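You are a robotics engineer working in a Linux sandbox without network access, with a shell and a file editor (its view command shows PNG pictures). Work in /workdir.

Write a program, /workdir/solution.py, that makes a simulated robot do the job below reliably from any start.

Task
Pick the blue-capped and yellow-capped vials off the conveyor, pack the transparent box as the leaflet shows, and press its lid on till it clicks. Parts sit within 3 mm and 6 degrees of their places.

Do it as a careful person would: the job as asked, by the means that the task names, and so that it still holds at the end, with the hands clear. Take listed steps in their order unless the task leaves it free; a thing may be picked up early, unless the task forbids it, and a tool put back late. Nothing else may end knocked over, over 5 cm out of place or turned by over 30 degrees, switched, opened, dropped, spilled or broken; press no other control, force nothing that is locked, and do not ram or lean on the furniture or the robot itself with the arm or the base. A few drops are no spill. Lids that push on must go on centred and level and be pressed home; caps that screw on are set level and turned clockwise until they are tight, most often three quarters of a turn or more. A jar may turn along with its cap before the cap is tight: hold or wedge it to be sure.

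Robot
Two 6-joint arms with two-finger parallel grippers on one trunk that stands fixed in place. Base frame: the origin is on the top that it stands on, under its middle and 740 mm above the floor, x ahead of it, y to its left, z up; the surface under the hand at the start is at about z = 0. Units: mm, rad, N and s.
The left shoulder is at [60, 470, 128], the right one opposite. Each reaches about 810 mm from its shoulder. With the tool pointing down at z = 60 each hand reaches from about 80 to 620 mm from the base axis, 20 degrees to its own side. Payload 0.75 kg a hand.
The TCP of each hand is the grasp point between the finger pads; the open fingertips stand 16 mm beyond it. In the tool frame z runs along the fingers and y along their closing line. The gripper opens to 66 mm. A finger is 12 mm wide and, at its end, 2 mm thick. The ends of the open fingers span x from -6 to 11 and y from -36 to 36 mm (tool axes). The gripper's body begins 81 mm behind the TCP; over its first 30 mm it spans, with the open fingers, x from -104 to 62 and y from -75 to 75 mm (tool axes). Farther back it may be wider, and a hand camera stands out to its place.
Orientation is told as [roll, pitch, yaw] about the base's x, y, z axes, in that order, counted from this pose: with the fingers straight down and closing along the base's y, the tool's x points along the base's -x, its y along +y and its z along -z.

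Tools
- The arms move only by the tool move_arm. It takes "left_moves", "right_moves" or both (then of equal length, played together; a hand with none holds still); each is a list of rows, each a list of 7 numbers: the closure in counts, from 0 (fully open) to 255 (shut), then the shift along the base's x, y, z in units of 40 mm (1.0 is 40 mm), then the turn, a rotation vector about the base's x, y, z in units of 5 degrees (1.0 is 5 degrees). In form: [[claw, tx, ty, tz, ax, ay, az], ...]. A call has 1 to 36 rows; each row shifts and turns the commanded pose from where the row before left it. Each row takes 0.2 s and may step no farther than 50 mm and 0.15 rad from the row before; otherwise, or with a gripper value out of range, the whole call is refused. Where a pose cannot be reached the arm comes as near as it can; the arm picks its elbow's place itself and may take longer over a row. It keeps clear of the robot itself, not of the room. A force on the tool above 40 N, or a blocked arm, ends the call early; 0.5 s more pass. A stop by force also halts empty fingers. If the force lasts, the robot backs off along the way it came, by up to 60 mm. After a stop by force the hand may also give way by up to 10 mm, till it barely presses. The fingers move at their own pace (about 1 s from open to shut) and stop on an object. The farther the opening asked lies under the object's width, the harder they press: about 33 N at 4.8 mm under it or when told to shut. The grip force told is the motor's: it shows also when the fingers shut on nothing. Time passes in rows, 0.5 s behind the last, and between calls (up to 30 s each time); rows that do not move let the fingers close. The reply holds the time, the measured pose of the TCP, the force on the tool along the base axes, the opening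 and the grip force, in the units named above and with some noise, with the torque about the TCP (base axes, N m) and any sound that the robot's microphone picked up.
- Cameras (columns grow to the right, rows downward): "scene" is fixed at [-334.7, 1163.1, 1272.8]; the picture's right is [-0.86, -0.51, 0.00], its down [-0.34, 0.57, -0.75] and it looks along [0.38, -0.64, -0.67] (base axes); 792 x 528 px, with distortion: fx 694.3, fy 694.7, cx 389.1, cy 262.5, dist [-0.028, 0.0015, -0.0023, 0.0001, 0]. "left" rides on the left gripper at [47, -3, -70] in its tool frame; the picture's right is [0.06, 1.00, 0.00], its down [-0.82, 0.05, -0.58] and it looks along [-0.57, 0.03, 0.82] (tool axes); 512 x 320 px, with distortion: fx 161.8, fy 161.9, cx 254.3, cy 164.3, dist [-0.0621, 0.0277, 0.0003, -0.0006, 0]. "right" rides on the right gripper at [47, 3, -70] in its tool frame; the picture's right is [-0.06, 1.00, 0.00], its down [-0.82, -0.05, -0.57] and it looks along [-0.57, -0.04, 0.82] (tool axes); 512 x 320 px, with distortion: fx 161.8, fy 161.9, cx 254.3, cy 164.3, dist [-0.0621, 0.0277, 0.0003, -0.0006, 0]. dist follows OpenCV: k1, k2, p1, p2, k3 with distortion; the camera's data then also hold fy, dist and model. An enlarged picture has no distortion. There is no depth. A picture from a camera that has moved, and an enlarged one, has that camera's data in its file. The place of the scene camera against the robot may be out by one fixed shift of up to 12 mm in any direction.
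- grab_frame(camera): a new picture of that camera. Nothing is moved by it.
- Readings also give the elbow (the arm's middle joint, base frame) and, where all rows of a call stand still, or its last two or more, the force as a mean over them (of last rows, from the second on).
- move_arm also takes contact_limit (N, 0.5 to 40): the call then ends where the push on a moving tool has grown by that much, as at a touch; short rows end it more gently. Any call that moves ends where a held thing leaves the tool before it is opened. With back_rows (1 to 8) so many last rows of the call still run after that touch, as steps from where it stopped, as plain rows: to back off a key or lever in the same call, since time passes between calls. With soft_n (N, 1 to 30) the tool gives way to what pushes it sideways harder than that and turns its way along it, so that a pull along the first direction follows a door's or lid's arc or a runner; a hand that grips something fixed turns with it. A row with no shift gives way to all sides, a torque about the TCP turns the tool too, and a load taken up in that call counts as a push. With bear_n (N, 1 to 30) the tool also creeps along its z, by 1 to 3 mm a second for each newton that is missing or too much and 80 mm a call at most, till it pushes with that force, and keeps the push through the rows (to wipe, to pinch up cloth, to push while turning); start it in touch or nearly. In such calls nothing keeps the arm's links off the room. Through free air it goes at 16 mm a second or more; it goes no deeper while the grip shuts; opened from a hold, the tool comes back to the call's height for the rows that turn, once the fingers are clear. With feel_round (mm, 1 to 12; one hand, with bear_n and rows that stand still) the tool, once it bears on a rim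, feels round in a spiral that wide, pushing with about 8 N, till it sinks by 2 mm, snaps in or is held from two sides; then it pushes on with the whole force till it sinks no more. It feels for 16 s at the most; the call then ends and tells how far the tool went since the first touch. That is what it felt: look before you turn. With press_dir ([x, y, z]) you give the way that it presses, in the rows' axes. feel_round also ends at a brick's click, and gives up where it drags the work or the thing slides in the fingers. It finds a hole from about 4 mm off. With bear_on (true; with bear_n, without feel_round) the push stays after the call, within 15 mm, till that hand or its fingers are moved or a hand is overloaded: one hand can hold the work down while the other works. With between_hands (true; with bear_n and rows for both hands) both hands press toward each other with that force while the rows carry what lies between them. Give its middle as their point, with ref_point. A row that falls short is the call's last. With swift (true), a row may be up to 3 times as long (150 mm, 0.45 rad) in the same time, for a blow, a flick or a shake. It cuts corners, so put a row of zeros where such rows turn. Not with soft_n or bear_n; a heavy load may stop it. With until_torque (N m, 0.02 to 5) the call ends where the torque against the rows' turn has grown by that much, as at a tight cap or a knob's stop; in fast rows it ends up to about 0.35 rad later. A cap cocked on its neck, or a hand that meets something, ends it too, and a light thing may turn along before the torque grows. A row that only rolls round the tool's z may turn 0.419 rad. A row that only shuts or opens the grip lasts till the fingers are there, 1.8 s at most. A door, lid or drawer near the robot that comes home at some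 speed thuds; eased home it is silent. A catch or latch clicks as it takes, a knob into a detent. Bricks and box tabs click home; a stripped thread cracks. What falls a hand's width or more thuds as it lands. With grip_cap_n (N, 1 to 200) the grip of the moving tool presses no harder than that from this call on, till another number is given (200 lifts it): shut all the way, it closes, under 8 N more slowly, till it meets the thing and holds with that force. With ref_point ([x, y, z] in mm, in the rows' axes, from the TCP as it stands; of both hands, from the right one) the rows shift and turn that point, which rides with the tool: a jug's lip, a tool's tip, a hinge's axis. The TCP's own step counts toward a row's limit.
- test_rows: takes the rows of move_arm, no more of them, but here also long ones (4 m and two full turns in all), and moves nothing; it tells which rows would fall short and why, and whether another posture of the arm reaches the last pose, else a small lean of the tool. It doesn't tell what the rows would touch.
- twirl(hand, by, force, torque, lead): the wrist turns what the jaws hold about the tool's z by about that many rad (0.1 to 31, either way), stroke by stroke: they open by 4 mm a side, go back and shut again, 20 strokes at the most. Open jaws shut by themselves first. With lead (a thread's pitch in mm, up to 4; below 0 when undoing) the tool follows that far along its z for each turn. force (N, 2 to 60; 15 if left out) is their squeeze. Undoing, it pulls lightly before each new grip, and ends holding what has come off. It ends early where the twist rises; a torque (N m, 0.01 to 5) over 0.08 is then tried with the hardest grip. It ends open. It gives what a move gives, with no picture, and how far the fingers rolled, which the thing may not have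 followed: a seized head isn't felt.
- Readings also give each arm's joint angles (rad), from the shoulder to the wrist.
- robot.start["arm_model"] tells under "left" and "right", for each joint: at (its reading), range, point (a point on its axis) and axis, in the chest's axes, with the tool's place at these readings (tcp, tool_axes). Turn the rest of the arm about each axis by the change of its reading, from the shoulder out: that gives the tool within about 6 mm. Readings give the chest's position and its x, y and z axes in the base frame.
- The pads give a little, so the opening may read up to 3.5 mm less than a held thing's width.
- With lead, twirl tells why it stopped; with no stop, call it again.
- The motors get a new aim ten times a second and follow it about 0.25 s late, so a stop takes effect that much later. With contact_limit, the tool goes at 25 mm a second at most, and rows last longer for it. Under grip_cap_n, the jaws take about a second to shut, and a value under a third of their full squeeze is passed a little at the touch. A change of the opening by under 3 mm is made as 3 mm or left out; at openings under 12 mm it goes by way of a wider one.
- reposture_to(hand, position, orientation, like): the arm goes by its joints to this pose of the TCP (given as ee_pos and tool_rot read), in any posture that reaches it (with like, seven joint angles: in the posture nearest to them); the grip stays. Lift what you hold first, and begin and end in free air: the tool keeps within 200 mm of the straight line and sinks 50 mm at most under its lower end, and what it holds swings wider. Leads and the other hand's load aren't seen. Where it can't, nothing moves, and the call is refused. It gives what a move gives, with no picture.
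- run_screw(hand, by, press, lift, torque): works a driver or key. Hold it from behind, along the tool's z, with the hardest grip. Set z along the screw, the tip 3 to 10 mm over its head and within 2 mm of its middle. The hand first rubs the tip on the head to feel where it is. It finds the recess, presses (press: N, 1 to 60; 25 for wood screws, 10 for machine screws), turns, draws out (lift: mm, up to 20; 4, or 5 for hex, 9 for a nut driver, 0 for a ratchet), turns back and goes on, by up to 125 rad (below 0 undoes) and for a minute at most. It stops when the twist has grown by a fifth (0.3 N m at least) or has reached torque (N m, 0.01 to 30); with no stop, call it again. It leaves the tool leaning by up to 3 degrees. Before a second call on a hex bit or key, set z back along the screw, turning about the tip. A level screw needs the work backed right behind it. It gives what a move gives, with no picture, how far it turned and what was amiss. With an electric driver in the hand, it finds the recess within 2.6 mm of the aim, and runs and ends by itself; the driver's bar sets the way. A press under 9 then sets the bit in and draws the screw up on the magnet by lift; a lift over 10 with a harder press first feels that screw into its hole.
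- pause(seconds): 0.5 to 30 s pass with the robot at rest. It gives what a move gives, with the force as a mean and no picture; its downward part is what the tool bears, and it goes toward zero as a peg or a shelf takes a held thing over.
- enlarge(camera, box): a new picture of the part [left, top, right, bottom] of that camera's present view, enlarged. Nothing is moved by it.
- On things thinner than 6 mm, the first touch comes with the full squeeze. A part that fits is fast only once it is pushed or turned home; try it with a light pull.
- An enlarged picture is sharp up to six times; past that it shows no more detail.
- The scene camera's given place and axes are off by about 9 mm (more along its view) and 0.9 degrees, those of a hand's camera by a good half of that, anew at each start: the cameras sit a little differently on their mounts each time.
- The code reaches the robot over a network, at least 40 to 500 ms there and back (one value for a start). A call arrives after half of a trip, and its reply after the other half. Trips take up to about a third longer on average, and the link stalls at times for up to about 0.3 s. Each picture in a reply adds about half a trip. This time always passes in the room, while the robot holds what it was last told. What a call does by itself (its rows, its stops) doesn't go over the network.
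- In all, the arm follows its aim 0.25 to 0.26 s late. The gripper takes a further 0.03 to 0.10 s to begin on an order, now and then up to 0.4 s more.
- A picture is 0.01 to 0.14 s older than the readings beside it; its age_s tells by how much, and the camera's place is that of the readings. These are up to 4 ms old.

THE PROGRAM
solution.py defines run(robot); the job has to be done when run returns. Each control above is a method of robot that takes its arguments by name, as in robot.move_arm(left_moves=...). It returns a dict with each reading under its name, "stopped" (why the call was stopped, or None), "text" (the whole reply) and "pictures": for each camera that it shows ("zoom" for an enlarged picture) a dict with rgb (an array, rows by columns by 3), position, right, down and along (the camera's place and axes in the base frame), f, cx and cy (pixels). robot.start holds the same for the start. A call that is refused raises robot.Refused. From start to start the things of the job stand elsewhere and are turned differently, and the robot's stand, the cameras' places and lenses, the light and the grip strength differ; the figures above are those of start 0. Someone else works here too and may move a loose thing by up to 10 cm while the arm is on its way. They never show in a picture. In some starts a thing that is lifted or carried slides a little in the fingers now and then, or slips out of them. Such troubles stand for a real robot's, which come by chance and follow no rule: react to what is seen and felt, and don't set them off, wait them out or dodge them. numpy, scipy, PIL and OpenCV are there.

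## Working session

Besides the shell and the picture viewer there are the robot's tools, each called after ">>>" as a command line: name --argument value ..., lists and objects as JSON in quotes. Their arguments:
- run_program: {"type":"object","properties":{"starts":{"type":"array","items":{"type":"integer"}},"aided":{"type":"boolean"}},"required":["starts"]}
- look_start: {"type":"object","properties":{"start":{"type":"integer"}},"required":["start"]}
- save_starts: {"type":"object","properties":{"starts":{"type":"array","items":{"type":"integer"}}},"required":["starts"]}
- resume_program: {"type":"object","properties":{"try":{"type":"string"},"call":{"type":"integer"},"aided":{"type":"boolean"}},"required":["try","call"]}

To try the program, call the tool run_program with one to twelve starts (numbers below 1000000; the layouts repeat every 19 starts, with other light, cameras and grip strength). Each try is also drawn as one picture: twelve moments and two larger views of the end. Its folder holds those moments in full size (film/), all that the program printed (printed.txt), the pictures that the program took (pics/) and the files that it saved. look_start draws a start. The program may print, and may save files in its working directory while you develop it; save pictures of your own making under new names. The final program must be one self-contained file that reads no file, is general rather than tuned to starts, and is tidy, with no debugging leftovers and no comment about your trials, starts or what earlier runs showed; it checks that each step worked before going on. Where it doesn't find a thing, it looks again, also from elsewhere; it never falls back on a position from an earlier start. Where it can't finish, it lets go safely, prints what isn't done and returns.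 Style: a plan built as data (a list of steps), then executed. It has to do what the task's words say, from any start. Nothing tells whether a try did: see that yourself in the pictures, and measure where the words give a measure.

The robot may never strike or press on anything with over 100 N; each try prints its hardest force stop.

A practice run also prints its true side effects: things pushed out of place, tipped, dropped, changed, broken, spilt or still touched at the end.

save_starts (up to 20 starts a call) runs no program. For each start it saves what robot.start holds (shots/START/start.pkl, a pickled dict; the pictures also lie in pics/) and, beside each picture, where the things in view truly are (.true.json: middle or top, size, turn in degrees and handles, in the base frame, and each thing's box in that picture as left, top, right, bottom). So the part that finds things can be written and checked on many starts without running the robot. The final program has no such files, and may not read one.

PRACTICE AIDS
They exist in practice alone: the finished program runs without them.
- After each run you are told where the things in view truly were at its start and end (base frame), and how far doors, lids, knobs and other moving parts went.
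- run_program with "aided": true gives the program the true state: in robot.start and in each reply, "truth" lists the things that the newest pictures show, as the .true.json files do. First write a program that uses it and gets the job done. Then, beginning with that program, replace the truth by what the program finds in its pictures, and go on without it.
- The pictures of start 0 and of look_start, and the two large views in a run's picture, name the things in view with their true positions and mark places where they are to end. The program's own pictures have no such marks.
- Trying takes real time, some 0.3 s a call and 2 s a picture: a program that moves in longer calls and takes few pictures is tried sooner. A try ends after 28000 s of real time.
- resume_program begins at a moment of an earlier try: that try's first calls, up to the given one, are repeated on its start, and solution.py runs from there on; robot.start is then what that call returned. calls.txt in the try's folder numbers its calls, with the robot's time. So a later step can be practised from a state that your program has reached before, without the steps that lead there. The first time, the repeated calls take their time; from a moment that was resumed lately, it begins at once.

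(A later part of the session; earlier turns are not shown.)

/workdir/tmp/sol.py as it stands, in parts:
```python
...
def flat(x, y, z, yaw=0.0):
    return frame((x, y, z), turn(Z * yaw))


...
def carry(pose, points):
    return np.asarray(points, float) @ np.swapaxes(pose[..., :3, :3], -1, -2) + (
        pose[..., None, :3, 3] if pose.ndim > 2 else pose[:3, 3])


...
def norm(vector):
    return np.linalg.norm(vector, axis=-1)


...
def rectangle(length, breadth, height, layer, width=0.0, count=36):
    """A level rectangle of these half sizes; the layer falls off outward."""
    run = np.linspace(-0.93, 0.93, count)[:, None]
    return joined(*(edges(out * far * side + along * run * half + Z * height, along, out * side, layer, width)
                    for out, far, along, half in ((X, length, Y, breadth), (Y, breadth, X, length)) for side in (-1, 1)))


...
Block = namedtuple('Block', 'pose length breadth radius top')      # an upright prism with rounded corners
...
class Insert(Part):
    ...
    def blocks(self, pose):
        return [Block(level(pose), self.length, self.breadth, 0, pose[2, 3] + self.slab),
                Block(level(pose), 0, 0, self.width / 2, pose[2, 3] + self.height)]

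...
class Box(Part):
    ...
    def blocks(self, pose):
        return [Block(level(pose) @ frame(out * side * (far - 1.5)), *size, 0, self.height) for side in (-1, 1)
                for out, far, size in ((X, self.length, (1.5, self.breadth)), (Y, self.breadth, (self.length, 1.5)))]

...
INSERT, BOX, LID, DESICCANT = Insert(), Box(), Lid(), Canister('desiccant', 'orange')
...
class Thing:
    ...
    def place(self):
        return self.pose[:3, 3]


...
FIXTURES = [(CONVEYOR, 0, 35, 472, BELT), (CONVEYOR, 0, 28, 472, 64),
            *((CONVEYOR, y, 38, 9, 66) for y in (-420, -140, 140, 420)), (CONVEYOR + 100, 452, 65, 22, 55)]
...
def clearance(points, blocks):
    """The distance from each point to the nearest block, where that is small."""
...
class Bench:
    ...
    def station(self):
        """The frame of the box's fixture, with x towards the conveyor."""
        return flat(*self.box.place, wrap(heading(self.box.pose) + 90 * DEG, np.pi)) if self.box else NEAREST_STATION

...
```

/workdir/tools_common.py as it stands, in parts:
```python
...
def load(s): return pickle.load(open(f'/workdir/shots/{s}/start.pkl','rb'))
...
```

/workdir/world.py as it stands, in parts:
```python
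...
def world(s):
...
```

```bash
cd /workdir && cat mk.sh dev/hook.py mkres.py st.py world.py t22.py t29.py; ls dev runs; python t7.py
```

```text
#!/bin/bash
# mk.sh [extra dev file]: development build with the recorder
cat src/*.py $1 dev/hook.py > solution.py

# ================= development only =================
import pickle as _pk, time as _time, traceback as _tb
np.set_printoptions(precision=2, suppress=True, linewidth=200)
_real_run = run
_LOG = []; _STATE = {'rec': None}
def _say(*a):
    rec = _STATE['rec']; _LOG.append('[%d] ' % (len(rec.log) if isinstance(rec, _Rec) else rec.i if rec else 0) + ' '.join(str(x) for x in a))
_U = np.repeat([1, DEG], 3)
def _wrap(cls, name, after):
    old = getattr(cls, name)
    def new(self, *a, **k):
        try: r = old(self, *a, **k)
        except Trouble as t:
            _say('  !', name, t); raise
        after(self, r, *a, **k); return r
    setattr(cls, name, new)
def _lean(R): return np.arccos(-R[2, 2]) / DEG
_wrap(Hands, 'choose_arm', lambda s, r, thing, seat: _say('grasp', r[0].side, thing.kind.name, thing.place, '->', seat[:3, 3], 'cost %.1f lean %.0f z %.1f' % (s.choose_grasp(r[0], thing, seat)[0], _lean(r[1]), r[1][2, 3])))
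_wrap(Hands, 'measure', lambda s, r, arm, thing: _say('  measured', None if r is None else gap(thing.pose, r) / _U))
_wrap(Job, 'find', lambda s, r, *a: _say('found', r.kind.name, r.place, '%.0f' % (heading(r.pose) / DEG)))
_wrap(Hands, 'pick', lambda s, r, arm, *a: _say('  picked width', arm.width, 'held', untwist(inv(PINCH) @ arm.load.pose)[:3]))
def _ml(view, r):
    h = inv(PINCH) @ view.arm.load.pose; ax = h[:3, 2]; t = -h[2, 3] / ax[2]
    _say('  load at pinch x,y %.2f %.2f height %.1f swing %.1f roll %.1f share %.2f n %d w %.1f' % (*(h[:3, 3] + t * ax)[:2], t, np.arctan2(ax[0], -ax[2]) / DEG, np.arcsin(ax[1]) / DEG, r.share, r.count, view.arm.width))
_oml = Hands.measure_load
def _nml(view):
    r = _oml(view); _ml(view, r); return r
Hands.measure_load = staticmethod(_nml)
_wrap(Hands, 'inspect', lambda s, r, arm, holder, spot: _say('  inspect off', gap(r, arm.tool @ arm.load.pose) / _U, 'seat vs mark', gap(holder.pose @ spot, r)[:3]))
_wrap(Arm, 'nudge', lambda s, r, goal, point, **k: _say('    nudge miss', gap(goal @ frame(point), s.tool @ frame(point)) / _U, 'z %.1f' % carry(s.tool, point)[2], 'F', s.force))
_wrap(Calibration, 'learn', lambda s, r, view, mark, found: _say('learn', view.arm.side, mark.kind.name, '%.2f' % r, mark.place, '%.2f' % (heading(mark.pose) / DEG), 'share %.2f n %d' % (found.share, found.count)))
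_wrap(Job, 'survey_conveyor', lambda s, r: _say('survey', [(t.kind.name[0], *np.round(t.place[:2]).astype(int).tolist()) for t in s.bench.things if t.kind in VIALS]))
class _Rec:
    def __init__(s, robot): s._r = robot; s.log = []; s.start = robot.start; s.Refused = robot.Refused
    def __getattr__(s, name):
        f = getattr(s._r, name)
        def call(**k):
            r = f(**k); s.log.append((name, k, _pack(r)))
            extra = [l for l in r['text'].split('\n') if 'sound' in l or 'stopped' in l or 'short' in l or 'reach' in l]
            if extra: _say('   ##', extra)
            return r
        return call
def _pack(r):
    r = dict(r)
    if r.get('pictures'): r['pictures'] = {c: {**p, 'rgb': cv2.imencode('.png', np.asarray(p['rgb']))[1]} for c, p in r['pictures'].items()}
    return r
import io as _io
_KINDS = {k.name: k for k in (INSERT, BOX, LID, DESICCANT, *VIALS)}
class _P(_pk.Pickler):
    def persistent_id(s, o):
        if isinstance(o, Part): return ('kind', o.name)
        if o is _STATE['rec']: return ('robot', '')
        if isinstance(o, type) and globals().get(o.__name__) is o: return ('class', o.__name__)
class _Un(_pk.Unpickler):
    def persistent_load(s, p): return _KINDS[p[1]] if p[0] == 'kind' else _STATE['rec'] if p[0] == 'robot' else globals()[p[1]]
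def _stepped(index, step):
    def action(job, *a):
        rec = _STATE['rec']; _say('STEP', index, step.title)
        if isinstance(rec, _Rec):
            f = _io.BytesIO(); _P(f).dump(job); _CK[index] = _CK.get(index) or (len(rec.log), f.getvalue())
        try: step.action(job, *a)
        except Trouble as t:
            _say('TROUBLE', t); raise
    return step._replace(action=action)
_CK = {}
PLAN[:] = [_stepped(i, s) for i, s in enumerate(PLAN)]
_Job = Job
def run(robot):
    global Job
    rec = _STATE['rec'] = _Rec(robot); t = _time.time(); c = _time.process_time()
    if 'RESUME' in globals():
        import base64, zlib
        job = _Un(_io.BytesIO(zlib.decompress(base64.b64decode(RESUME[1])))).load(); _init = _Job.__init__
        _Job.__init__ = lambda s, r: s.__dict__.update(job.__dict__); del PLAN[:RESUME[0]]
        if 'EXPERIMENT' in globals(): PLAN[:] = [Step('experiment', EXPERIMENT)]
    try: _real_run(rec)
    except Exception: print(_tb.format_exc()[-700:])
    finally:
        _pk.dump((_pack(robot.start), rec.log), open('rec.pkl', 'wb')); _pk.dump(_CK, open('ck.pkl', 'wb')); open('log.txt', 'w').write('\n'.join(_LOG) + '\n')
        print('real %.0f s, cpu %.0f s, calls %d, pictures %d' % (_time.time() - t, _time.process_time() - c, len(rec.log), sum(n in ('grab_frame', 'enlarge') for n, _, _ in rec.log)))
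# mkres.py run step [experiment file]: build a solution that resumes at that step
import sys,pickle,base64,zlib,subprocess
ck=pickle.load(open(f'/workdir/runs/{sys.argv[1]}/ck.pkl','rb')); k=int(sys.argv[2]); call,blob=ck[k]
open('/workdir/tmp/res.py','w').write((open(sys.argv[3]).read() if len(sys.argv)>3 else '')+f'\nRESUME = ({k}, {base64.b64encode(zlib.compress(blob))!r})\n')
subprocess.run(['/workdir/mk.sh','tmp/res.py']); print('resume at call',call)
import sys,re,glob,numpy as np
np.set_printoptions(linewidth=200,suppress=True,precision=2)
num=r'-?\d+\.?\d*'
for d in sorted(glob.glob(f'/workdir/runs/{sys.argv[1]}*')):
    L=open(d+'/log.txt').read().split('\n'); print('==',d.split('/')[-1])
    row=None
    for l in L:
        if ' grasp ' in l:
            if row: print(row)
            m=re.match(r'\[(\d+)\] grasp (\w)\w+ (\w).*cost (\S+) lean (\S+) z (\S+)',l); row='%4s %s %s c%s L%s z%s |'%m.groups()
        elif row is None:
            if 'TROUBLE' in l or '##' in l: print(l[:170])
        elif 'picked' in l: row+=' w'+re.search(r'width (\S+)',l)[1]
        elif 'load at' in l:
            v=[float(x) for x in re.findall(num,l.split('x,y')[1])]
            if '(' not in row or abs(v[3]-last[3])>1.5 or abs(v[2]-last[2])>1 or abs(v[4]-last[4])>1: row+=' (x%.1f y%.1f h%.1f s%.0f r%.1f %.2f)'%tuple(v[:6])
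            last=v
        elif 'nudge miss' in l:
            v=[float(x) for x in re.findall(num,l.split('miss')[1])]; row+=' %.1f'%np.hypot(*v[:2])+('[z%+.0f]'%v[2] if abs(v[2])>2.5 else '')
        elif 'inspect' in l:
            v=[float(x) for x in re.findall(num,l.split('off')[1])]; row+=' <%.1f@%.0f>'%(np.hypot(*v[:2]),v[2])
        elif 'TROUBLE' in l or '##' in l: row+='\n      '+l[:170]+'\n      '
    print(row)
from devlib import *
BY={0:75,1:25,2:-125,8:25,9:75,11:25,12:75,13:75,14:25,15:125,16:75,17:125}
def world(s):
    st=load(s); job=Job(Fake(st)); b=job.bench; T=truth(s)
    vi=np.array([t['centre'] for t in T if 'capped' in t['name']]); conv=np.round((np.median(vi[:,0])-30)/50)*50+30
    b.box=job.box=Thing(BOX,flat(conv-155,BY.get(s,-25),0,-90*DEG)); job.insert=Thing(INSERT,job.box.pose@frame(Z*4))
    b.things=[job.box,job.insert]; d={}
    for t in T:
        k={'blue':BLUE,'yell':YELLOW,'red-':RED,'desi':DESICCANT,'tran':LID,'vial':INSERT}.get(t['name'][:4])
        if k: d.setdefault(k,[]).append(Thing(k,flat(*t['centre'][:2],50 if k in VIALS else 0,t['yaw']*DEG)))
    d.setdefault(RED,[Thing(RED,flat(conv+4,BY.get(s,-25)-59,50))])
    for a in b.arms: a.calibrated=True
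    return job,d
def show(g): 
    return 'lean %.0f yaw %.0f z %.0f'%(np.arccos(-g[2,2])/DEG,np.arctan2(-g[0,1],g[1,1])/DEG,g[2,3])
from world import *
import sol

for s in range(19):
    job,d=world(s); b=job.bench; des,lid=d[DESICCANT][0],d[LID][0]
    b.things+=d[RED]+[des,lid]+[Thing(BLUE,job.insert.pose@frame(h+3*Z)) for h in INSERT.holes]
    out=f'{s} des {des.place[:2]}'
    for a in b.arms:
        c,g=job.hands.choose_grasp(a,des,job.insert.pose@frame(Z*19))
        if np.isfinite(c):
            P=des.pose@g
            out+=' | %s %.1f %s room %.1f reach %.0f'%(a.side[0],c,show(P),b.room(P[None],hand_points(28.4),b.obstacles(des))[0],norm(carry(P,WRIST)-a.shoulder))
    out+='  || lid'
    for a in b.arms:
        c,g=job.hands.choose_grasp(a,lid,job.box.pose@frame(Z*54))
        if np.isfinite(c): out+=' | %s %.1f %s'%(a.side[0],c,show(lid.pose@g))
    print(out)
from devlib import *
ims=[]
for s,name in ((15,'insert'),(0,'insert'),(6,'insert'),(14,'insert'),(17,'insert'),(18,'lid'),(1,'lid'),(3,'lid')):
    st=load(s); t=[t for t in truth(s) if name in t['name']][0]
    v=View(st['pictures']['scene']); c=v.pixels(carry(inv(v.pose),np.array(t['centre'],float))); d=carry(inv(v.pose),np.array(t['centre'],float))[2]
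    k=240/(230*v.focal[0]/d); M=np.array([[k,0,240-k*c[0]],[0,k,200-k*c[1]]])
    ims.append(cv2.warpAffine(np.uint8(255*(v.rgb/255)**0.6),M,(480,400),flags=cv2.INTER_CUBIC))
sheet(ims,4,labels=[15,0,6,14,17,18,1,3])
dev:
e_novials.py
e_shape.py
e_views.py
hook.py
stage1.py
stage2.py

runs:
002_start1
003_start18
004_start18
005_start18
006_start0
006_start18
007_start18
008_start18
009_start18
010_start18
011_start0
011_start11
012_start0
013_start18
014_start11
014_start15
014_start2
014_start6
015_start0
015_start2
015_start6
016_start18
017_start0
017_start18
017_start2
017_start6
018_start6
019_start15
019_start18
019_start4
019_start8
020_start18
0 box(275,75) ins (243,385,99) lid (229,-258,-143) des (125,-103,106) B [-333, -225, -46, 74, 195, 252, 365, 426] Y [-287, -107, 133, 315]
1 box(275,25) ins (260,364,36) lid (279,-317,-162) des (504,17,-151) B [-275, -225, -96, 25, 145, 202, 370, 443] Y [-337, -157, 83, 265]
2 box(275,-125) ins (168,186,114) lid (254,-430,-28) des (485,-415,-62) B [-474, -375, -246, -135, -5, 65, 176, 290] Y [-517, -307, -84, 116]
3 box(275,-25) ins (214,239,165) lid (260,-489,63) des (543,-113,-82) B [-371, -325, -146, -17, 95, 152, 276, 346] Y [-443, -227, 33, 215]
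4 box(275,-25) ins (198,255,95) lid (257,-308,10) des (149,15,-5) B [-325, -268, -129, -26, 95, 152, 276, 355] Y [-387, -207, 33, 202]
5 box(275,-25) ins (161,272,-50) lid (258,-425,-97) des (115,-60,31) B [-342, -266, -146, -26, 95, 152, 276, 333] Y [-387, -207, 33, 379]
6 box(175,-25) ins (68,266,-31) lid (104,-279,-3) des (432,-135,109) B [-325, -266, -154, -26, 95, 160, 346, 408] Y [-387, -207, 33, 215]
7 box(175,-25) ins (161,274,-144) lid (205,-272,9) des (414,-354,123) B [-325, -266, -146, -31, 95, 152, 291, 366] Y [-387, -207, 33, 215]
8 box(225,25) ins (159,291,29) lid (106,-274,-25) des (115,-69,-60) B [-275, -203, -96, 24, 145, 352, 407, 456] Y [-395, -141, 83, 266]
9 box(275,75) ins (182,309,-15) lid (166,-270,-55) des (139,92,-102) B [-225, -166, -96, 74, 252, 374, 423, 470] Y [-304, 133, 178, 316]
10 box(175,-25) ins (130,285,149) lid (92,-272,-166) des (264,-179,-143) B [-456, -254, -146, -15, 95, 152, 323, 374] Y [-387, -207, 33, 215]
11 box(275,25) ins (195,297,10) lid (143,-256,-48) des (379,32,-115) B [-395, -222, -96, 14, 145, 222, 324, 406] Y [-337, -157, 83, 265]
12 box(275,75) ins (274,366,-179) lid (206,-254,-166) des (522,-36,13) B [-225, -152, -46, 90, 205, 266, 397, 511] Y [-363, -287, 133, 315]
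13 box(275,75) ins (249,356,177) lid (120,-290,-152) des (512,13,154) B [-225, -166, -46, 74, 175, 252, 376, 487] Y [-287, -107, 133, 315]
14 box(225,25) ins (41,278,-17) lid (147,-254,-93) des (425,-215,78) B [-275, -224, -96, 43, 145, 202, 398, 455] Y [-389, -157, 100, 280]
15 box(275,125) ins (221,542,80) lid (136,-196,-131) des (93,148,2) B [-175, -114, 22, 118, 235, 302, 411, 536] Y [-290, -57, 183, 366]
16 box(275,75) ins (292,389,84) lid (171,-246,149) des (271,-94,-74) B [-347, -235, -46, 74, 195, 269, 376, 463] Y [-287, -107, 133, 315]
17 box(275,125) ins (243,459,-124) lid (156,-262,-69) des (62,138,-164) B [-175, -129, 1, 113, 257, 302, 418, 492] Y [-242, -57, 183, 365]
18 box(275,-25) ins (127,235,-65) lid (267,-340,151) des (297,-186,4) B [-325, -278, -146, -26, 82, 152, 265, 325] Y [-387, -207, 33, 383]
```

```bash
cd /workdir && cat devlib.py | head -80; python t29.py; ls -t tmp | head -5; cat rp.py; cat runs/019_start15/log.txt | head -80
```

```text
import pickle, glob, json, sys, time, numpy as np, cv2, types
from tools_common import load, truth
from view import sheet
np.set_printoptions(linewidth=220,suppress=True,precision=2)
src=''.join(open(f).read() for f in sorted(glob.glob('/workdir/src/*.py')))
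open('/workdir/tmp/sol.py','w').write(src); sys.path.insert(0,'/workdir/tmp')
import sol
from sol import *
class Fake:
    def __init__(s,start): s.start=start
def draw(view,items,s=2,crop=None):
    im=cv2.resize(view.rgb.astype(np.uint8),None,fx=s,fy=s,interpolation=cv2.INTER_CUBIC)
    for (pose,outline),c in zip(items,[(255,0,0),(0,255,0),(255,0,255),(255,255,0),(0,255,255)]*5):
        T=inv(view.pose)@pose; o=outline(inv(T)[:3,3]) if callable(outline) else outline
        P=carry(T,o.points if hasattr(o,'points') else o)
        for (x,y),v in zip(view.pixels(P),view.shows(P)):
            if abs(x)<5000 and abs(y)<5000: cv2.circle(im,(int(((x+.5)*s-.5)*16),int(((y+.5)*s-.5)*16)),16,c if v else (90,90,255),-1,cv2.LINE_AA,4)
    return im
def unpack(r):
    r=dict(r)
    if r.get('pictures'): r['pictures']={c:{**p,'rgb':cv2.imdecode(p['rgb'],1)} for c,p in r['pictures'].items()}
    return r
class End(BaseException): pass
class Replay:
    class Refused(Exception): pass
    def __init__(s,run,stop=None):
        d=glob.glob(f'/workdir/runs/{run}*')[0] if not run.startswith('/') else run
        if '_' in run and not run.startswith('/'): d=f'/workdir/runs/{run}'
        st,s.log=pickle.load(open(d+'/rec.pkl','rb')); s.start=unpack(st); s.i=0; s.stop=stop
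    def __getattr__(s,name):
        if name.startswith('__'): raise AttributeError(name)
        def call(**k):
            if s.i>=len(s.log) or s.i==s.stop: raise End()
            n,_,r=s.log[s.i]
            if n!=name: print('replay diverged at',s.i,n,name); raise End()
            s.i+=1; return unpack(r)
        return call
v.png
sol.py
res.py
shape.pkl
views.pkl
# replay a run with the solution that made it (or the present sources); keeps views and fits
import sys, types, importlib.util
from devlib import *
def replay(run, present=False, patch=None, stop=None):
    d=f'/workdir/runs/{run}'
    text=(src+open('/workdir/dev/hook.py').read()) if present else open(d+'/solution.py').read()
    m=types.ModuleType('m'); sys.modules['m']=m; exec(compile(text,'m','exec'),m.__dict__)
    rob=Replay(run,stop); m._STATE['rec']=rob; m.views={}; m.fits=[]; m.jobs=[]
    ol=m.Bench.look
    def look(s,*a,**k):
        v=ol(s,*a,**k); v.call=rob.i; m.views[rob.i]=v; v.pose0=v.pose; v.tool0=v.arm.tool; v.load0=v.arm.load and m.Thing(v.arm.load.kind,v.arm.load.pose.copy()); return v
    m.Bench.look=look
    of=m.fit
    def fit(view,outline,guess,*a,**k):
        r=of(view,outline,guess,*a,**k); m.fits.append((getattr(view,'call',0),outline,inv(view.pose)@guess,r._replace(pose=inv(view.pose)@r.pose))); return r
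    m.fit=fit
    oi=m.Job.__init__
    def init(s,r): oi(s,r); m.jobs.append(s)
    m.Job.__init__=init
    if patch: patch(m)
    try: m._real_run(rob)
    except End: pass
    except Exception as e: print('replay error',repr(e))
    m.job=m.jobs[0]; m.rob=rob
    return m
def drawn(m,call,s=1.5,best=True):
    v=m.views[call]; F=[f for f in m.fits if f[0]==call]
    if best:
        G={}
        for f in F:
            k=(f[1].__self__.name,tuple(np.round(f[3].pose[:3,3]/25)))
            if k not in G or f[3].count>=G[k][3].count: G[k]=f
        F=list(G.values())
    im=draw(v,[(v.pose@f[3].pose,f[1]) for f in F],s)
    cv2.putText(im,f'{call} '+' '.join('%s %.2f/%d'%(f[1].__self__.name[:3],f[3].share,f[3].count) for f in F[:6]),(3,14),0,0.45,(255,255,0),1)
    return im
if __name__=='__main__':
    m=replay(sys.argv[1]); calls=eval(sys.argv[2]); s=float(sys.argv[4]) if len(sys.argv)>4 else 1.0
    calls=[min(m.views,key=lambda c:abs(c-x)) for x in calls]
    sheet([drawn(m,c,s) for c in calls],int(sys.argv[3]) if len(sys.argv)>3 else 3)
[0] STEP 0 find the insert and calibrate the arm beside it
[10] found insert [231.   560.51   0.  ] 81
[12] learn left insert 0.02 [222.13 534.19   0.  ] 80.21 share 1.00 n 402
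[14] learn left insert 0.06 [221.36 536.22   0.  ] 79.45 share 1.00 n 445
[16] learn left insert 0.20 [222.23 536.79   0.  ] 79.54 share 1.00 n 434
[18] learn left insert 0.27 [221.98 536.55   0.  ] 79.28 share 1.00 n 443
[20] learn left insert 0.25 [222.14 536.53   0.  ] 79.31 share 1.00 n 441
[22] learn left insert 0.29 [222.27 536.61   0.  ] 79.25 share 0.99 n 412
[24] learn left insert 0.35 [222.33 536.58   0.  ] 79.28 share 1.00 n 401
[26] learn left insert 0.42 [222.28 536.54   0.  ] 79.17 share 1.00 n 412
[28] learn left insert 0.41 [222.25 536.53   0.  ] 79.17 share 1.00 n 447
[28] STEP 1 find the box
[31] found box [267.21 119.06   0.  ] 89
[33] learn left box 0.11 [267.86 118.94   0.  ] 88.88 share 1.00 n 214
[35] learn left box 0.30 [267.93 118.92   0.  ] 88.97 share 0.98 n 197
[37] learn left box 0.28 [267.95 118.8    0.  ] 88.99 share 0.99 n 272
[37] STEP 2 put the insert into the box
[37] found insert [222.43 536.59   0.  ] 79
[37] grasp left insert [222.43 536.59   0.  ] -> [267.95 118.8    4.  ] cost 1.0 lean 0 z 38.0
[40] learn left box 1.04 [268.2  118.85   0.  ] 88.99 share 0.96 n 119
[43]   measured [ 0.11 -0.09 -0.18 -0.04  0.07 -0.  ]
[48]   ! pick the insert cannot be made out in the fingers
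[48] TROUBLE the insert cannot be made out in the fingers
[53] STEP 2 put the insert into the box
[55] found insert [208.86 532.45   0.  ] 91
[55] grasp left insert [208.86 532.45   0.  ] -> [268.2  118.85   4.  ] cost 0.8 lean 0 z 38.0
[58] learn left box 1.42 [268.15 118.83   0.  ] 89.06 share 0.98 n 161
[61]   measured [-0.43  0.05 -0.52  0.01 -0.22  0.  ]
[62]    ## ["left hand out of reach, approached as far as the arm can: row 7 (row 7: the arm would meet the robot's body; short by 7.0 mm and 0.0 rad)"]
[63]     nudge miss [-0.2  -0.53  8.17  0.15  0.16 -0.38] z 36.7 F [0.7 0.  5.5]
[63]   ! pick the fingers do not get down round the insert
[63] TROUBLE the fingers do not get down round the insert
[65] STEP 2 put the insert into the box
[67] found insert [208.41 532.27   0.  ] 91
[67] grasp left insert [208.41 532.27   0.  ] -> [268.15 118.83   4.  ] cost 0.8 lean 0 z 38.0
[70] learn left box 1.31 [268.08 118.84   0.  ] 89.06 share 1.00 n 167
[73]   measured [-0.28  0.21 -0.63  0.05 -0.24 -0.01]
[74]    ## ["left hand out of reach, approached as far as the arm can: row 7 (row 7: the arm would meet the robot's body; short by 7.0 mm and 0.0 rad)"]
[75]     nudge miss [-0.93 -0.04  8.09 -0.07  0.27  0.23] z 36.5 F [0.2 1.5 5.6]
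[75]   ! pick the fingers do not get down round the insert
[75] TROUBLE the fingers do not get down round the insert
```

View /workdir/tmp/v.png

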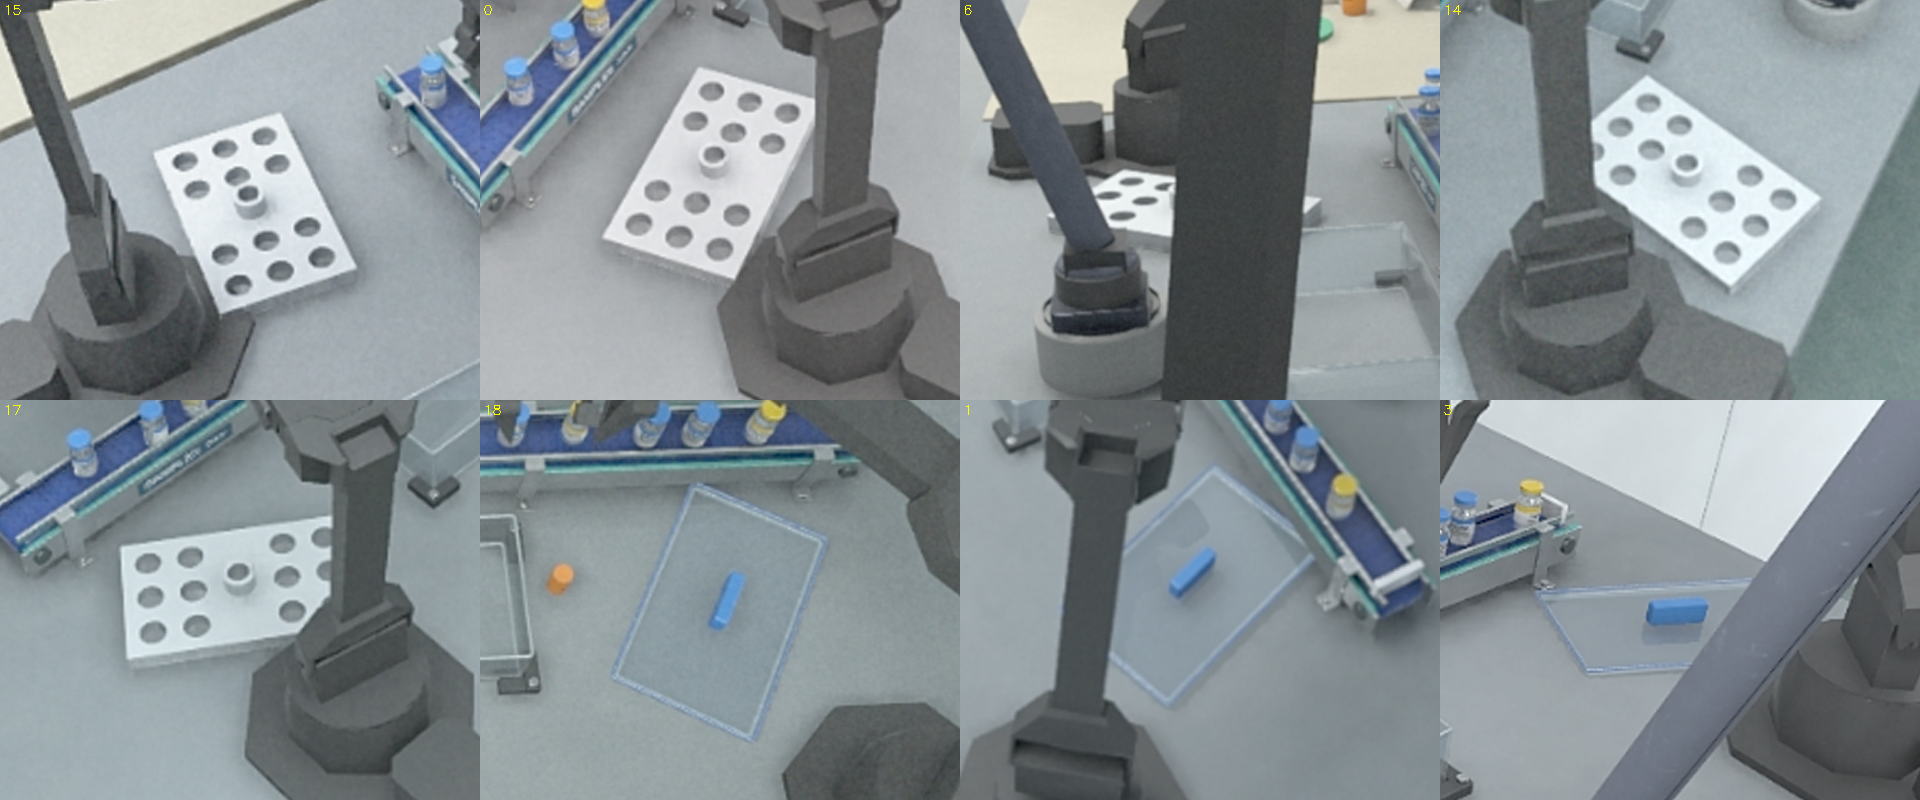

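```bash
cd /workdir && cat > t30.py <<'E'
from world import *
for s in range(19):
    job,d=world(s); b=job.bench
    out=f'{s:2d}'
    for k in (INSERT,LID):
        t=d[k][0]; P=carry(t.pose,rectangle(k.length,k.breadth,0,'',count=200).points*[1,1,0]); P=np.vstack([P,carry(t.pose,[[i*k.length,j*k.breadth,0] for i in(-1,1) for j in (-1,1)])])
        ds=min(norm(P[:,:2]-a.shoulder[:2]).min() for a in b.arms)
        dc=clearance(P,[Block(b.station@flat(x,y,0),l,br,0,top) for x,y,l,br,top in FIXTURES]).min()
        db=clearance(P,BOX.blocks(b.box.pose)).min()
        out+=f' | {k.name} shoulder {ds:4.0f} conv {dc:4.0f} box {db:4.0f} post {norm(P[:,:2]).min():4.0f}  centre-shoulder {min(norm(t.place[:2]-a.shoulder[:2]) for a in b.arms):4.0f}'
    print(out)
E
python t30.py; grep -h -A12 "grasp left insert" runs/017_start0/log.txt runs/017_start6/log.txt runs/018_start6/log.txt | cut -c1-200 | head -70
```

```text
 0 | insert shoulder  101 conv   60 box   60 post  329  centre-shoulder  202 | lid shoulder  147 conv   31 box   60 post  273  centre-shoulder  271
 1 | insert shoulder  137 conv    6 box   60 post  322  centre-shoulder  226 | lid shoulder  140 conv  -16 box   60 post  321  centre-shoulder  267
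 2 | insert shoulder  192 conv   60 box   60 post  163  centre-shoulder  304 | lid shoulder   67 conv    5 box   60 post  363  centre-shoulder  198
 3 | insert shoulder  152 conv   56 box   55 post  222  centre-shoulder  278 | lid shoulder  116 conv   19 box   60 post  433  centre-shoulder  201
 4 | insert shoulder  126 conv   60 box   52 post  198  centre-shoulder  256 | lid shoulder  119 conv   11 box   60 post  289  centre-shoulder  255
 5 | insert shoulder  105 conv   60 box   57 post  232  centre-shoulder  222 | lid shoulder  120 conv   52 box   60 post  362  centre-shoulder  203
 6 | insert shoulder  104 conv   60 box   60 post  197  centre-shoulder  204 | lid shoulder  122 conv   60 box   60 post  202  centre-shoulder  196
 7 | insert shoulder  151 conv    5 box   60 post  190  centre-shoulder  220 | lid shoulder  118 conv  -35 box   52 post  234  centre-shoulder  246
 8 | insert shoulder  138 conv   56 box   60 post  202  centre-shoulder  204 | lid shoulder  126 conv   60 box   60 post  164  centre-shoulder  201
 9 | insert shoulder   75 conv   60 box   25 post  279  centre-shoulder  202 | lid shoulder  131 conv   60 box   60 post  200  centre-shoulder  226
10 | insert shoulder   71 conv   35 box   60 post  245  centre-shoulder  198 | lid shoulder  113 conv   60 box   34 post  215  centre-shoulder  200
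11 | insert shoulder  128 conv   60 box   60 post  233  centre-shoulder  220 | lid shoulder  134 conv   60 box   60 post  170  centre-shoulder  229
12 | insert shoulder  109 conv    8 box   60 post  340  centre-shoulder  238 | lid shoulder  129 conv   59 box   60 post  226  centre-shoulder  261
13 | insert shoulder   91 conv   31 box   60 post  325  centre-shoulder  221 | lid shoulder   63 conv   60 box   60 post  241  centre-shoulder  190
14 | insert shoulder  123 conv   60 box   48 post  211  centre-shoulder  193 | lid shoulder  104 conv   60 box   47 post  158  centre-shoulder  233
15 | insert shoulder   80 conv   60 box   60 post  464  centre-shoulder  176 | lid shoulder  150 conv   60 box   60 post  160  centre-shoulder  284
16 | insert shoulder  173 conv   22 box   60 post  357  centre-shoulder  246 | lid shoulder  178 conv   60 box   60 post  166  centre-shoulder  250
17 | insert shoulder   92 conv   35 box   60 post  405  centre-shoulder  183 | lid shoulder  103 conv   60 box   60 post  185  centre-shoulder  229
18 | insert shoulder  130 conv   60 box   52 post  156  centre-shoulder  244 | lid shoulder  143 conv   -8 box   60 post  299  centre-shoulder  244
[35] grasp left insert [243.63 380.78   0.  ] -> [270.31  70.48   4.  ] cost 0.1 lean 0 z 38.0
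[38] learn left box 1.09 [270.32  70.43   0.  ] 89.02 share 1.00 n 145
[43]     nudge miss [ 0.29 -0.42  0.85  0.13  0.23  0.1 ] z 29.9 F [-7.4  3.4  1.2]
[46]   picked width 29.9 held [ 2.28 -0.04 29.97]
[49]   load at pinch x,y 2.26 -0.51 height 30.4 swing 14.8 roll 0.2 share 0.97 n 181 w 29.9
[49]   inspect off [  3.57  -5.81  85.33 -10.42 -10.17  -0.82] seat vs mark [0. 0. 0.]
[50]     nudge miss [ 0.18 -0.6   3.08 -0.67  0.33 -0.45] z 76.1 F [-8.3 14.2 -3.9]
[51]   load at pinch x,y 2.20 0.23 height 30.0 swing 14.8 roll 0.2 share 1.00 n 187 w 29.9
[51]   inspect off [ 0.74 -0.12 72.44 -0.67  0.36 -0.52] seat vs mark [0. 0. 0.]
[52]     nudge miss [-0.49  0.33  0.47 -0.11  0.18 -0.1 ] z 68.5 F [ 1.2 -2.6  3.8]
[53]     nudge miss [ 0.32  0.16 -0.14  0.04 -0.13 -0.09] z 66.4 F [ 1.8 -2.5  3.8]
[54]     nudge miss [-1.22  1.05 -4.07  0.44  0.26  0.26] z 60.9 F [-6.5 11.2 -2.5]
[55]     nudge miss [ 0.37 -1.55  3.75 -0.01  0.02  0.3 ] z 56.7 F [ 1.  -1.2  4.3]
--
[36] grasp left insert [ 63.01 263.43   0.  ] -> [164.96 -29.14   4.  ] cost 1.1 lean 0 z 38.0
[39] learn left box 0.82 [165.07 -28.89   0.  ] 89.08 share 0.93 n 124
[46]   picked width 28.1 held [-0.63  0.06 29.43]
[49]   ! measure_load the insert cannot be made out in the fingers
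[49]   ! inspect the insert cannot be made out in the fingers
[49] TROUBLE the insert cannot be made out in the fingers
```

```bash
cd /workdir && for r in runs/01[1-9]*; do echo == $r; grep -h -A14 "grasp .* insert" $r/log.txt 2>/dev/null| grep -E "load at|picked|!|inspect" | head -3 | cut -c1-160; done; ls runs/019_start15 runs/019_start15/pics | head -50
```

```text
== runs/011_start0
== runs/011_start11
== runs/012_start0
== runs/013_start18
== runs/014_start11
== runs/014_start15
== runs/014_start2
== runs/014_start6
== runs/015_start0
== runs/015_start2
== runs/015_start6
== runs/016_start18
[60]   picked width 28.8 held [ 6.29  0.   29.22]
[63]   load at pinch x,y 1.93 0.45 height 29.2 swing -9.6 roll -0.0 share 1.00 n 129 w 28.8
[63]   inspect off [ 0.26  0.44 77.65  0.59 -0.1  -0.26] seat vs mark [0. 0. 0.]
== runs/017_start0
[46]   picked width 29.9 held [ 2.28 -0.04 29.97]
[49]   load at pinch x,y 2.26 -0.51 height 30.4 swing 14.8 roll 0.2 share 0.97 n 181 w 29.9
[49]   inspect off [  3.57  -5.81  85.33 -10.42 -10.17  -0.82] seat vs mark [0. 0. 0.]
== runs/017_start18
[48]   picked width 29.0 held [ 7.63  0.11 30.14]
[51]   load at pinch x,y 1.60 -0.26 height 30.0 swing -10.3 roll -0.2 share 0.98 n 124 w 29.0
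[51]   inspect off [-0.15 -0.84 79.96  0.3  -0.03 -0.15] seat vs mark [0. 0. 0.]
== runs/017_start2
[45]   picked width 28.9 held [15.91 -0.08 27.69]
[48]   load at pinch x,y 0.51 -0.31 height 31.9 swing -29.7 roll 0.1 share 0.91 n 124 w 28.9
[48]   inspect off [ 0.53 -0.3  81.28 -0.13 -0.08 -0.32] seat vs mark [0. 0. 0.]
== runs/017_start6
[46]   picked width 28.1 held [-0.63  0.06 29.43]
[49]   ! measure_load the insert cannot be made out in the fingers
[49]   ! inspect the insert cannot be made out in the fingers
== runs/018_start6
== runs/019_start15
[48]   ! pick the insert cannot be made out in the fingers
[63]   ! pick the fingers do not get down round the insert
[75]   ! pick the fingers do not get down round the insert
== runs/019_start18
[41]   load at pinch x,y 0.04 -0.28 height 28.6 swing -9.6 roll 0.0 share 1.00 n 127 w 29.0
[41]   picked width 29.0 held [ 4.82 -0.29 28.2 ]
[44]   load at pinch x,y 0.26 -0.83 height 28.8 swing -9.7 roll 0.0 share 0.99 n 126 w 29.0
== runs/019_start4
[41]   load at pinch x,y -1.19 -0.22 height 30.3 swing -9.7 roll -0.1 share 0.98 n 167 w 29.0
[41]   picked width 29.0 held [ 3.9  -0.17 29.85]
[44]   load at pinch x,y -2.01 -0.29 height 30.4 swing -9.8 roll -0.0 share 0.98 n 168 w 28.4
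== runs/019_start8
[41]   load at pinch x,y 0.74 0.09 height 27.6 swing 0.4 roll 0.0 share 0.98 n 162 w 28.9
[41]   picked width 28.9 held [ 0.54  0.08 27.57]
[44]   load at pinch x,y 0.34 0.22 height 27.6 swing 0.6 roll 0.1 share 0.99 n 165 w 28.9
runs/019_start15:
calls.txt
ck.pkl
film
film.png
log.txt
pics
printed.txt
rec.pkl
solution.py

runs/019_start15/pics:
000_left.json
000_left.png
000_right.json
000_right.png
000_scene.json
000_scene.png
005_left.json
005_left.png
007_left.json
007_left.png
010_left.json
010_left.png
013_left.json
013_left.png
015_zoom.json
015_zoom.png
018_zoom.json
018_zoom.png
020_zoom.json
020_zoom.png
023_zoom.json
023_zoom.png
025_zoom.json
025_zoom.png
028_zoom.json
028_zoom.png
030_zoom.json
030_zoom.png
033_zoom.json
033_zoom.png
035_zoom.json
035_zoom.png
039_left.json
039_left.png
042_left.json
042_left.png
044_left.json
044_left.png
```

```bash
cd /workdir && python rp.py 019_start15 "[43,48,55]" 3 1.2; python - <<'E'
import pickle,numpy as np
st,log=pickle.load(open('/workdir/runs/019_start15/rec.pkl','rb'))
for i in range(42,53):
    n,k,r=log[i]; print(i+1,n,len(k.get('left_moves',[])),r['left_ee_pos'],r['left_ft_force'],r['left_ft_torque'],r['left_gripper_width'],r['left_elbow'])
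E
```

```text
put the insert into the box: the insert cannot be made out in the fingers
put the insert into the box: the fingers do not get down round the insert
put the insert into the box: the fingers do not get down round the insert
Not done: put the insert into the box; calibrate the other arm; put the desiccant into the middle of the insert; press the lid on till it clicks; take the hands clearTraceback (most recent call last):
  File "<stdin>", line 4, in <module>
KeyError: 'left_ee_pos'
```

```bash
cd /workdir && python - <<'E'
import pickle,numpy as np
st,log=pickle.load(open('/workdir/runs/019_start15/rec.pkl','rb'))
for i in range(42,53):
    n,k,r=log[i]
    if 'left_ee_pos' in r: print(i+1,n,len(k.get('left_moves',[])),r['left_ee_pos'],r['left_ft_force'],r['left_ft_torque'],r['left_gripper_width'],r['left_elbow'])
E
```

```text
44 move_arm 8 [219.9, 547.2, 36.3] [0.8, -0.1, 6.1] [-0.09, 0.28, -0.02] 44.0 [11.2, 449.0, 429.0]
45 move_arm 3 [219.8, 547.2, 36.0] [0.6, 0.5, 5.2] [-0.02, -0.03, -0.03] 28.9 [11.2, 449.0, 429.0]
46 move_arm 3 [219.8, 547.1, 36.0] [0.7, -0.2, 4.6] [-0.03, -0.03, 0.0] 28.9 [11.2, 449.0, 429.0]
47 move_arm 17 [221.6, 549.5, 235.8] [-3.7, -2.2, -7.0] [0.05, -0.27, -0.05] 28.9 [-51.1, 424.9, 410.0]
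49 move_arm 3 [218.7, 549.2, 241.5] [1.3, 0.1, -7.5] [0.05, -0.26, -0.07] 28.9 [-54.2, 423.1, 408.0]
50 move_arm 19 [230.5, 552.0, 84.7] [17.5, 8.0, 12.3] [-0.27, 0.1, 0.45] 28.9 [-24.1, 435.0, 420.0]
51 move_arm 12 [214.6, 544.0, 35.4] [0.6, -0.4, 29.0] [-0.33, 0.13, 0.36] 28.9 [9.9, 449.0, 428.9]
52 move_arm 3 [213.2, 543.9, 33.8] [-0.5, 0.8, 22.6] [-0.3, -0.43, 0.14] 34.8 [11.0, 449.7, 429.1]
53 move_arm 7 [201.6, 540.8, 84.2] [0.8, 0.7, -6.8] [0.03, -0.27, 0.01] 34.8 [-29.0, 434.0, 418.2]
```

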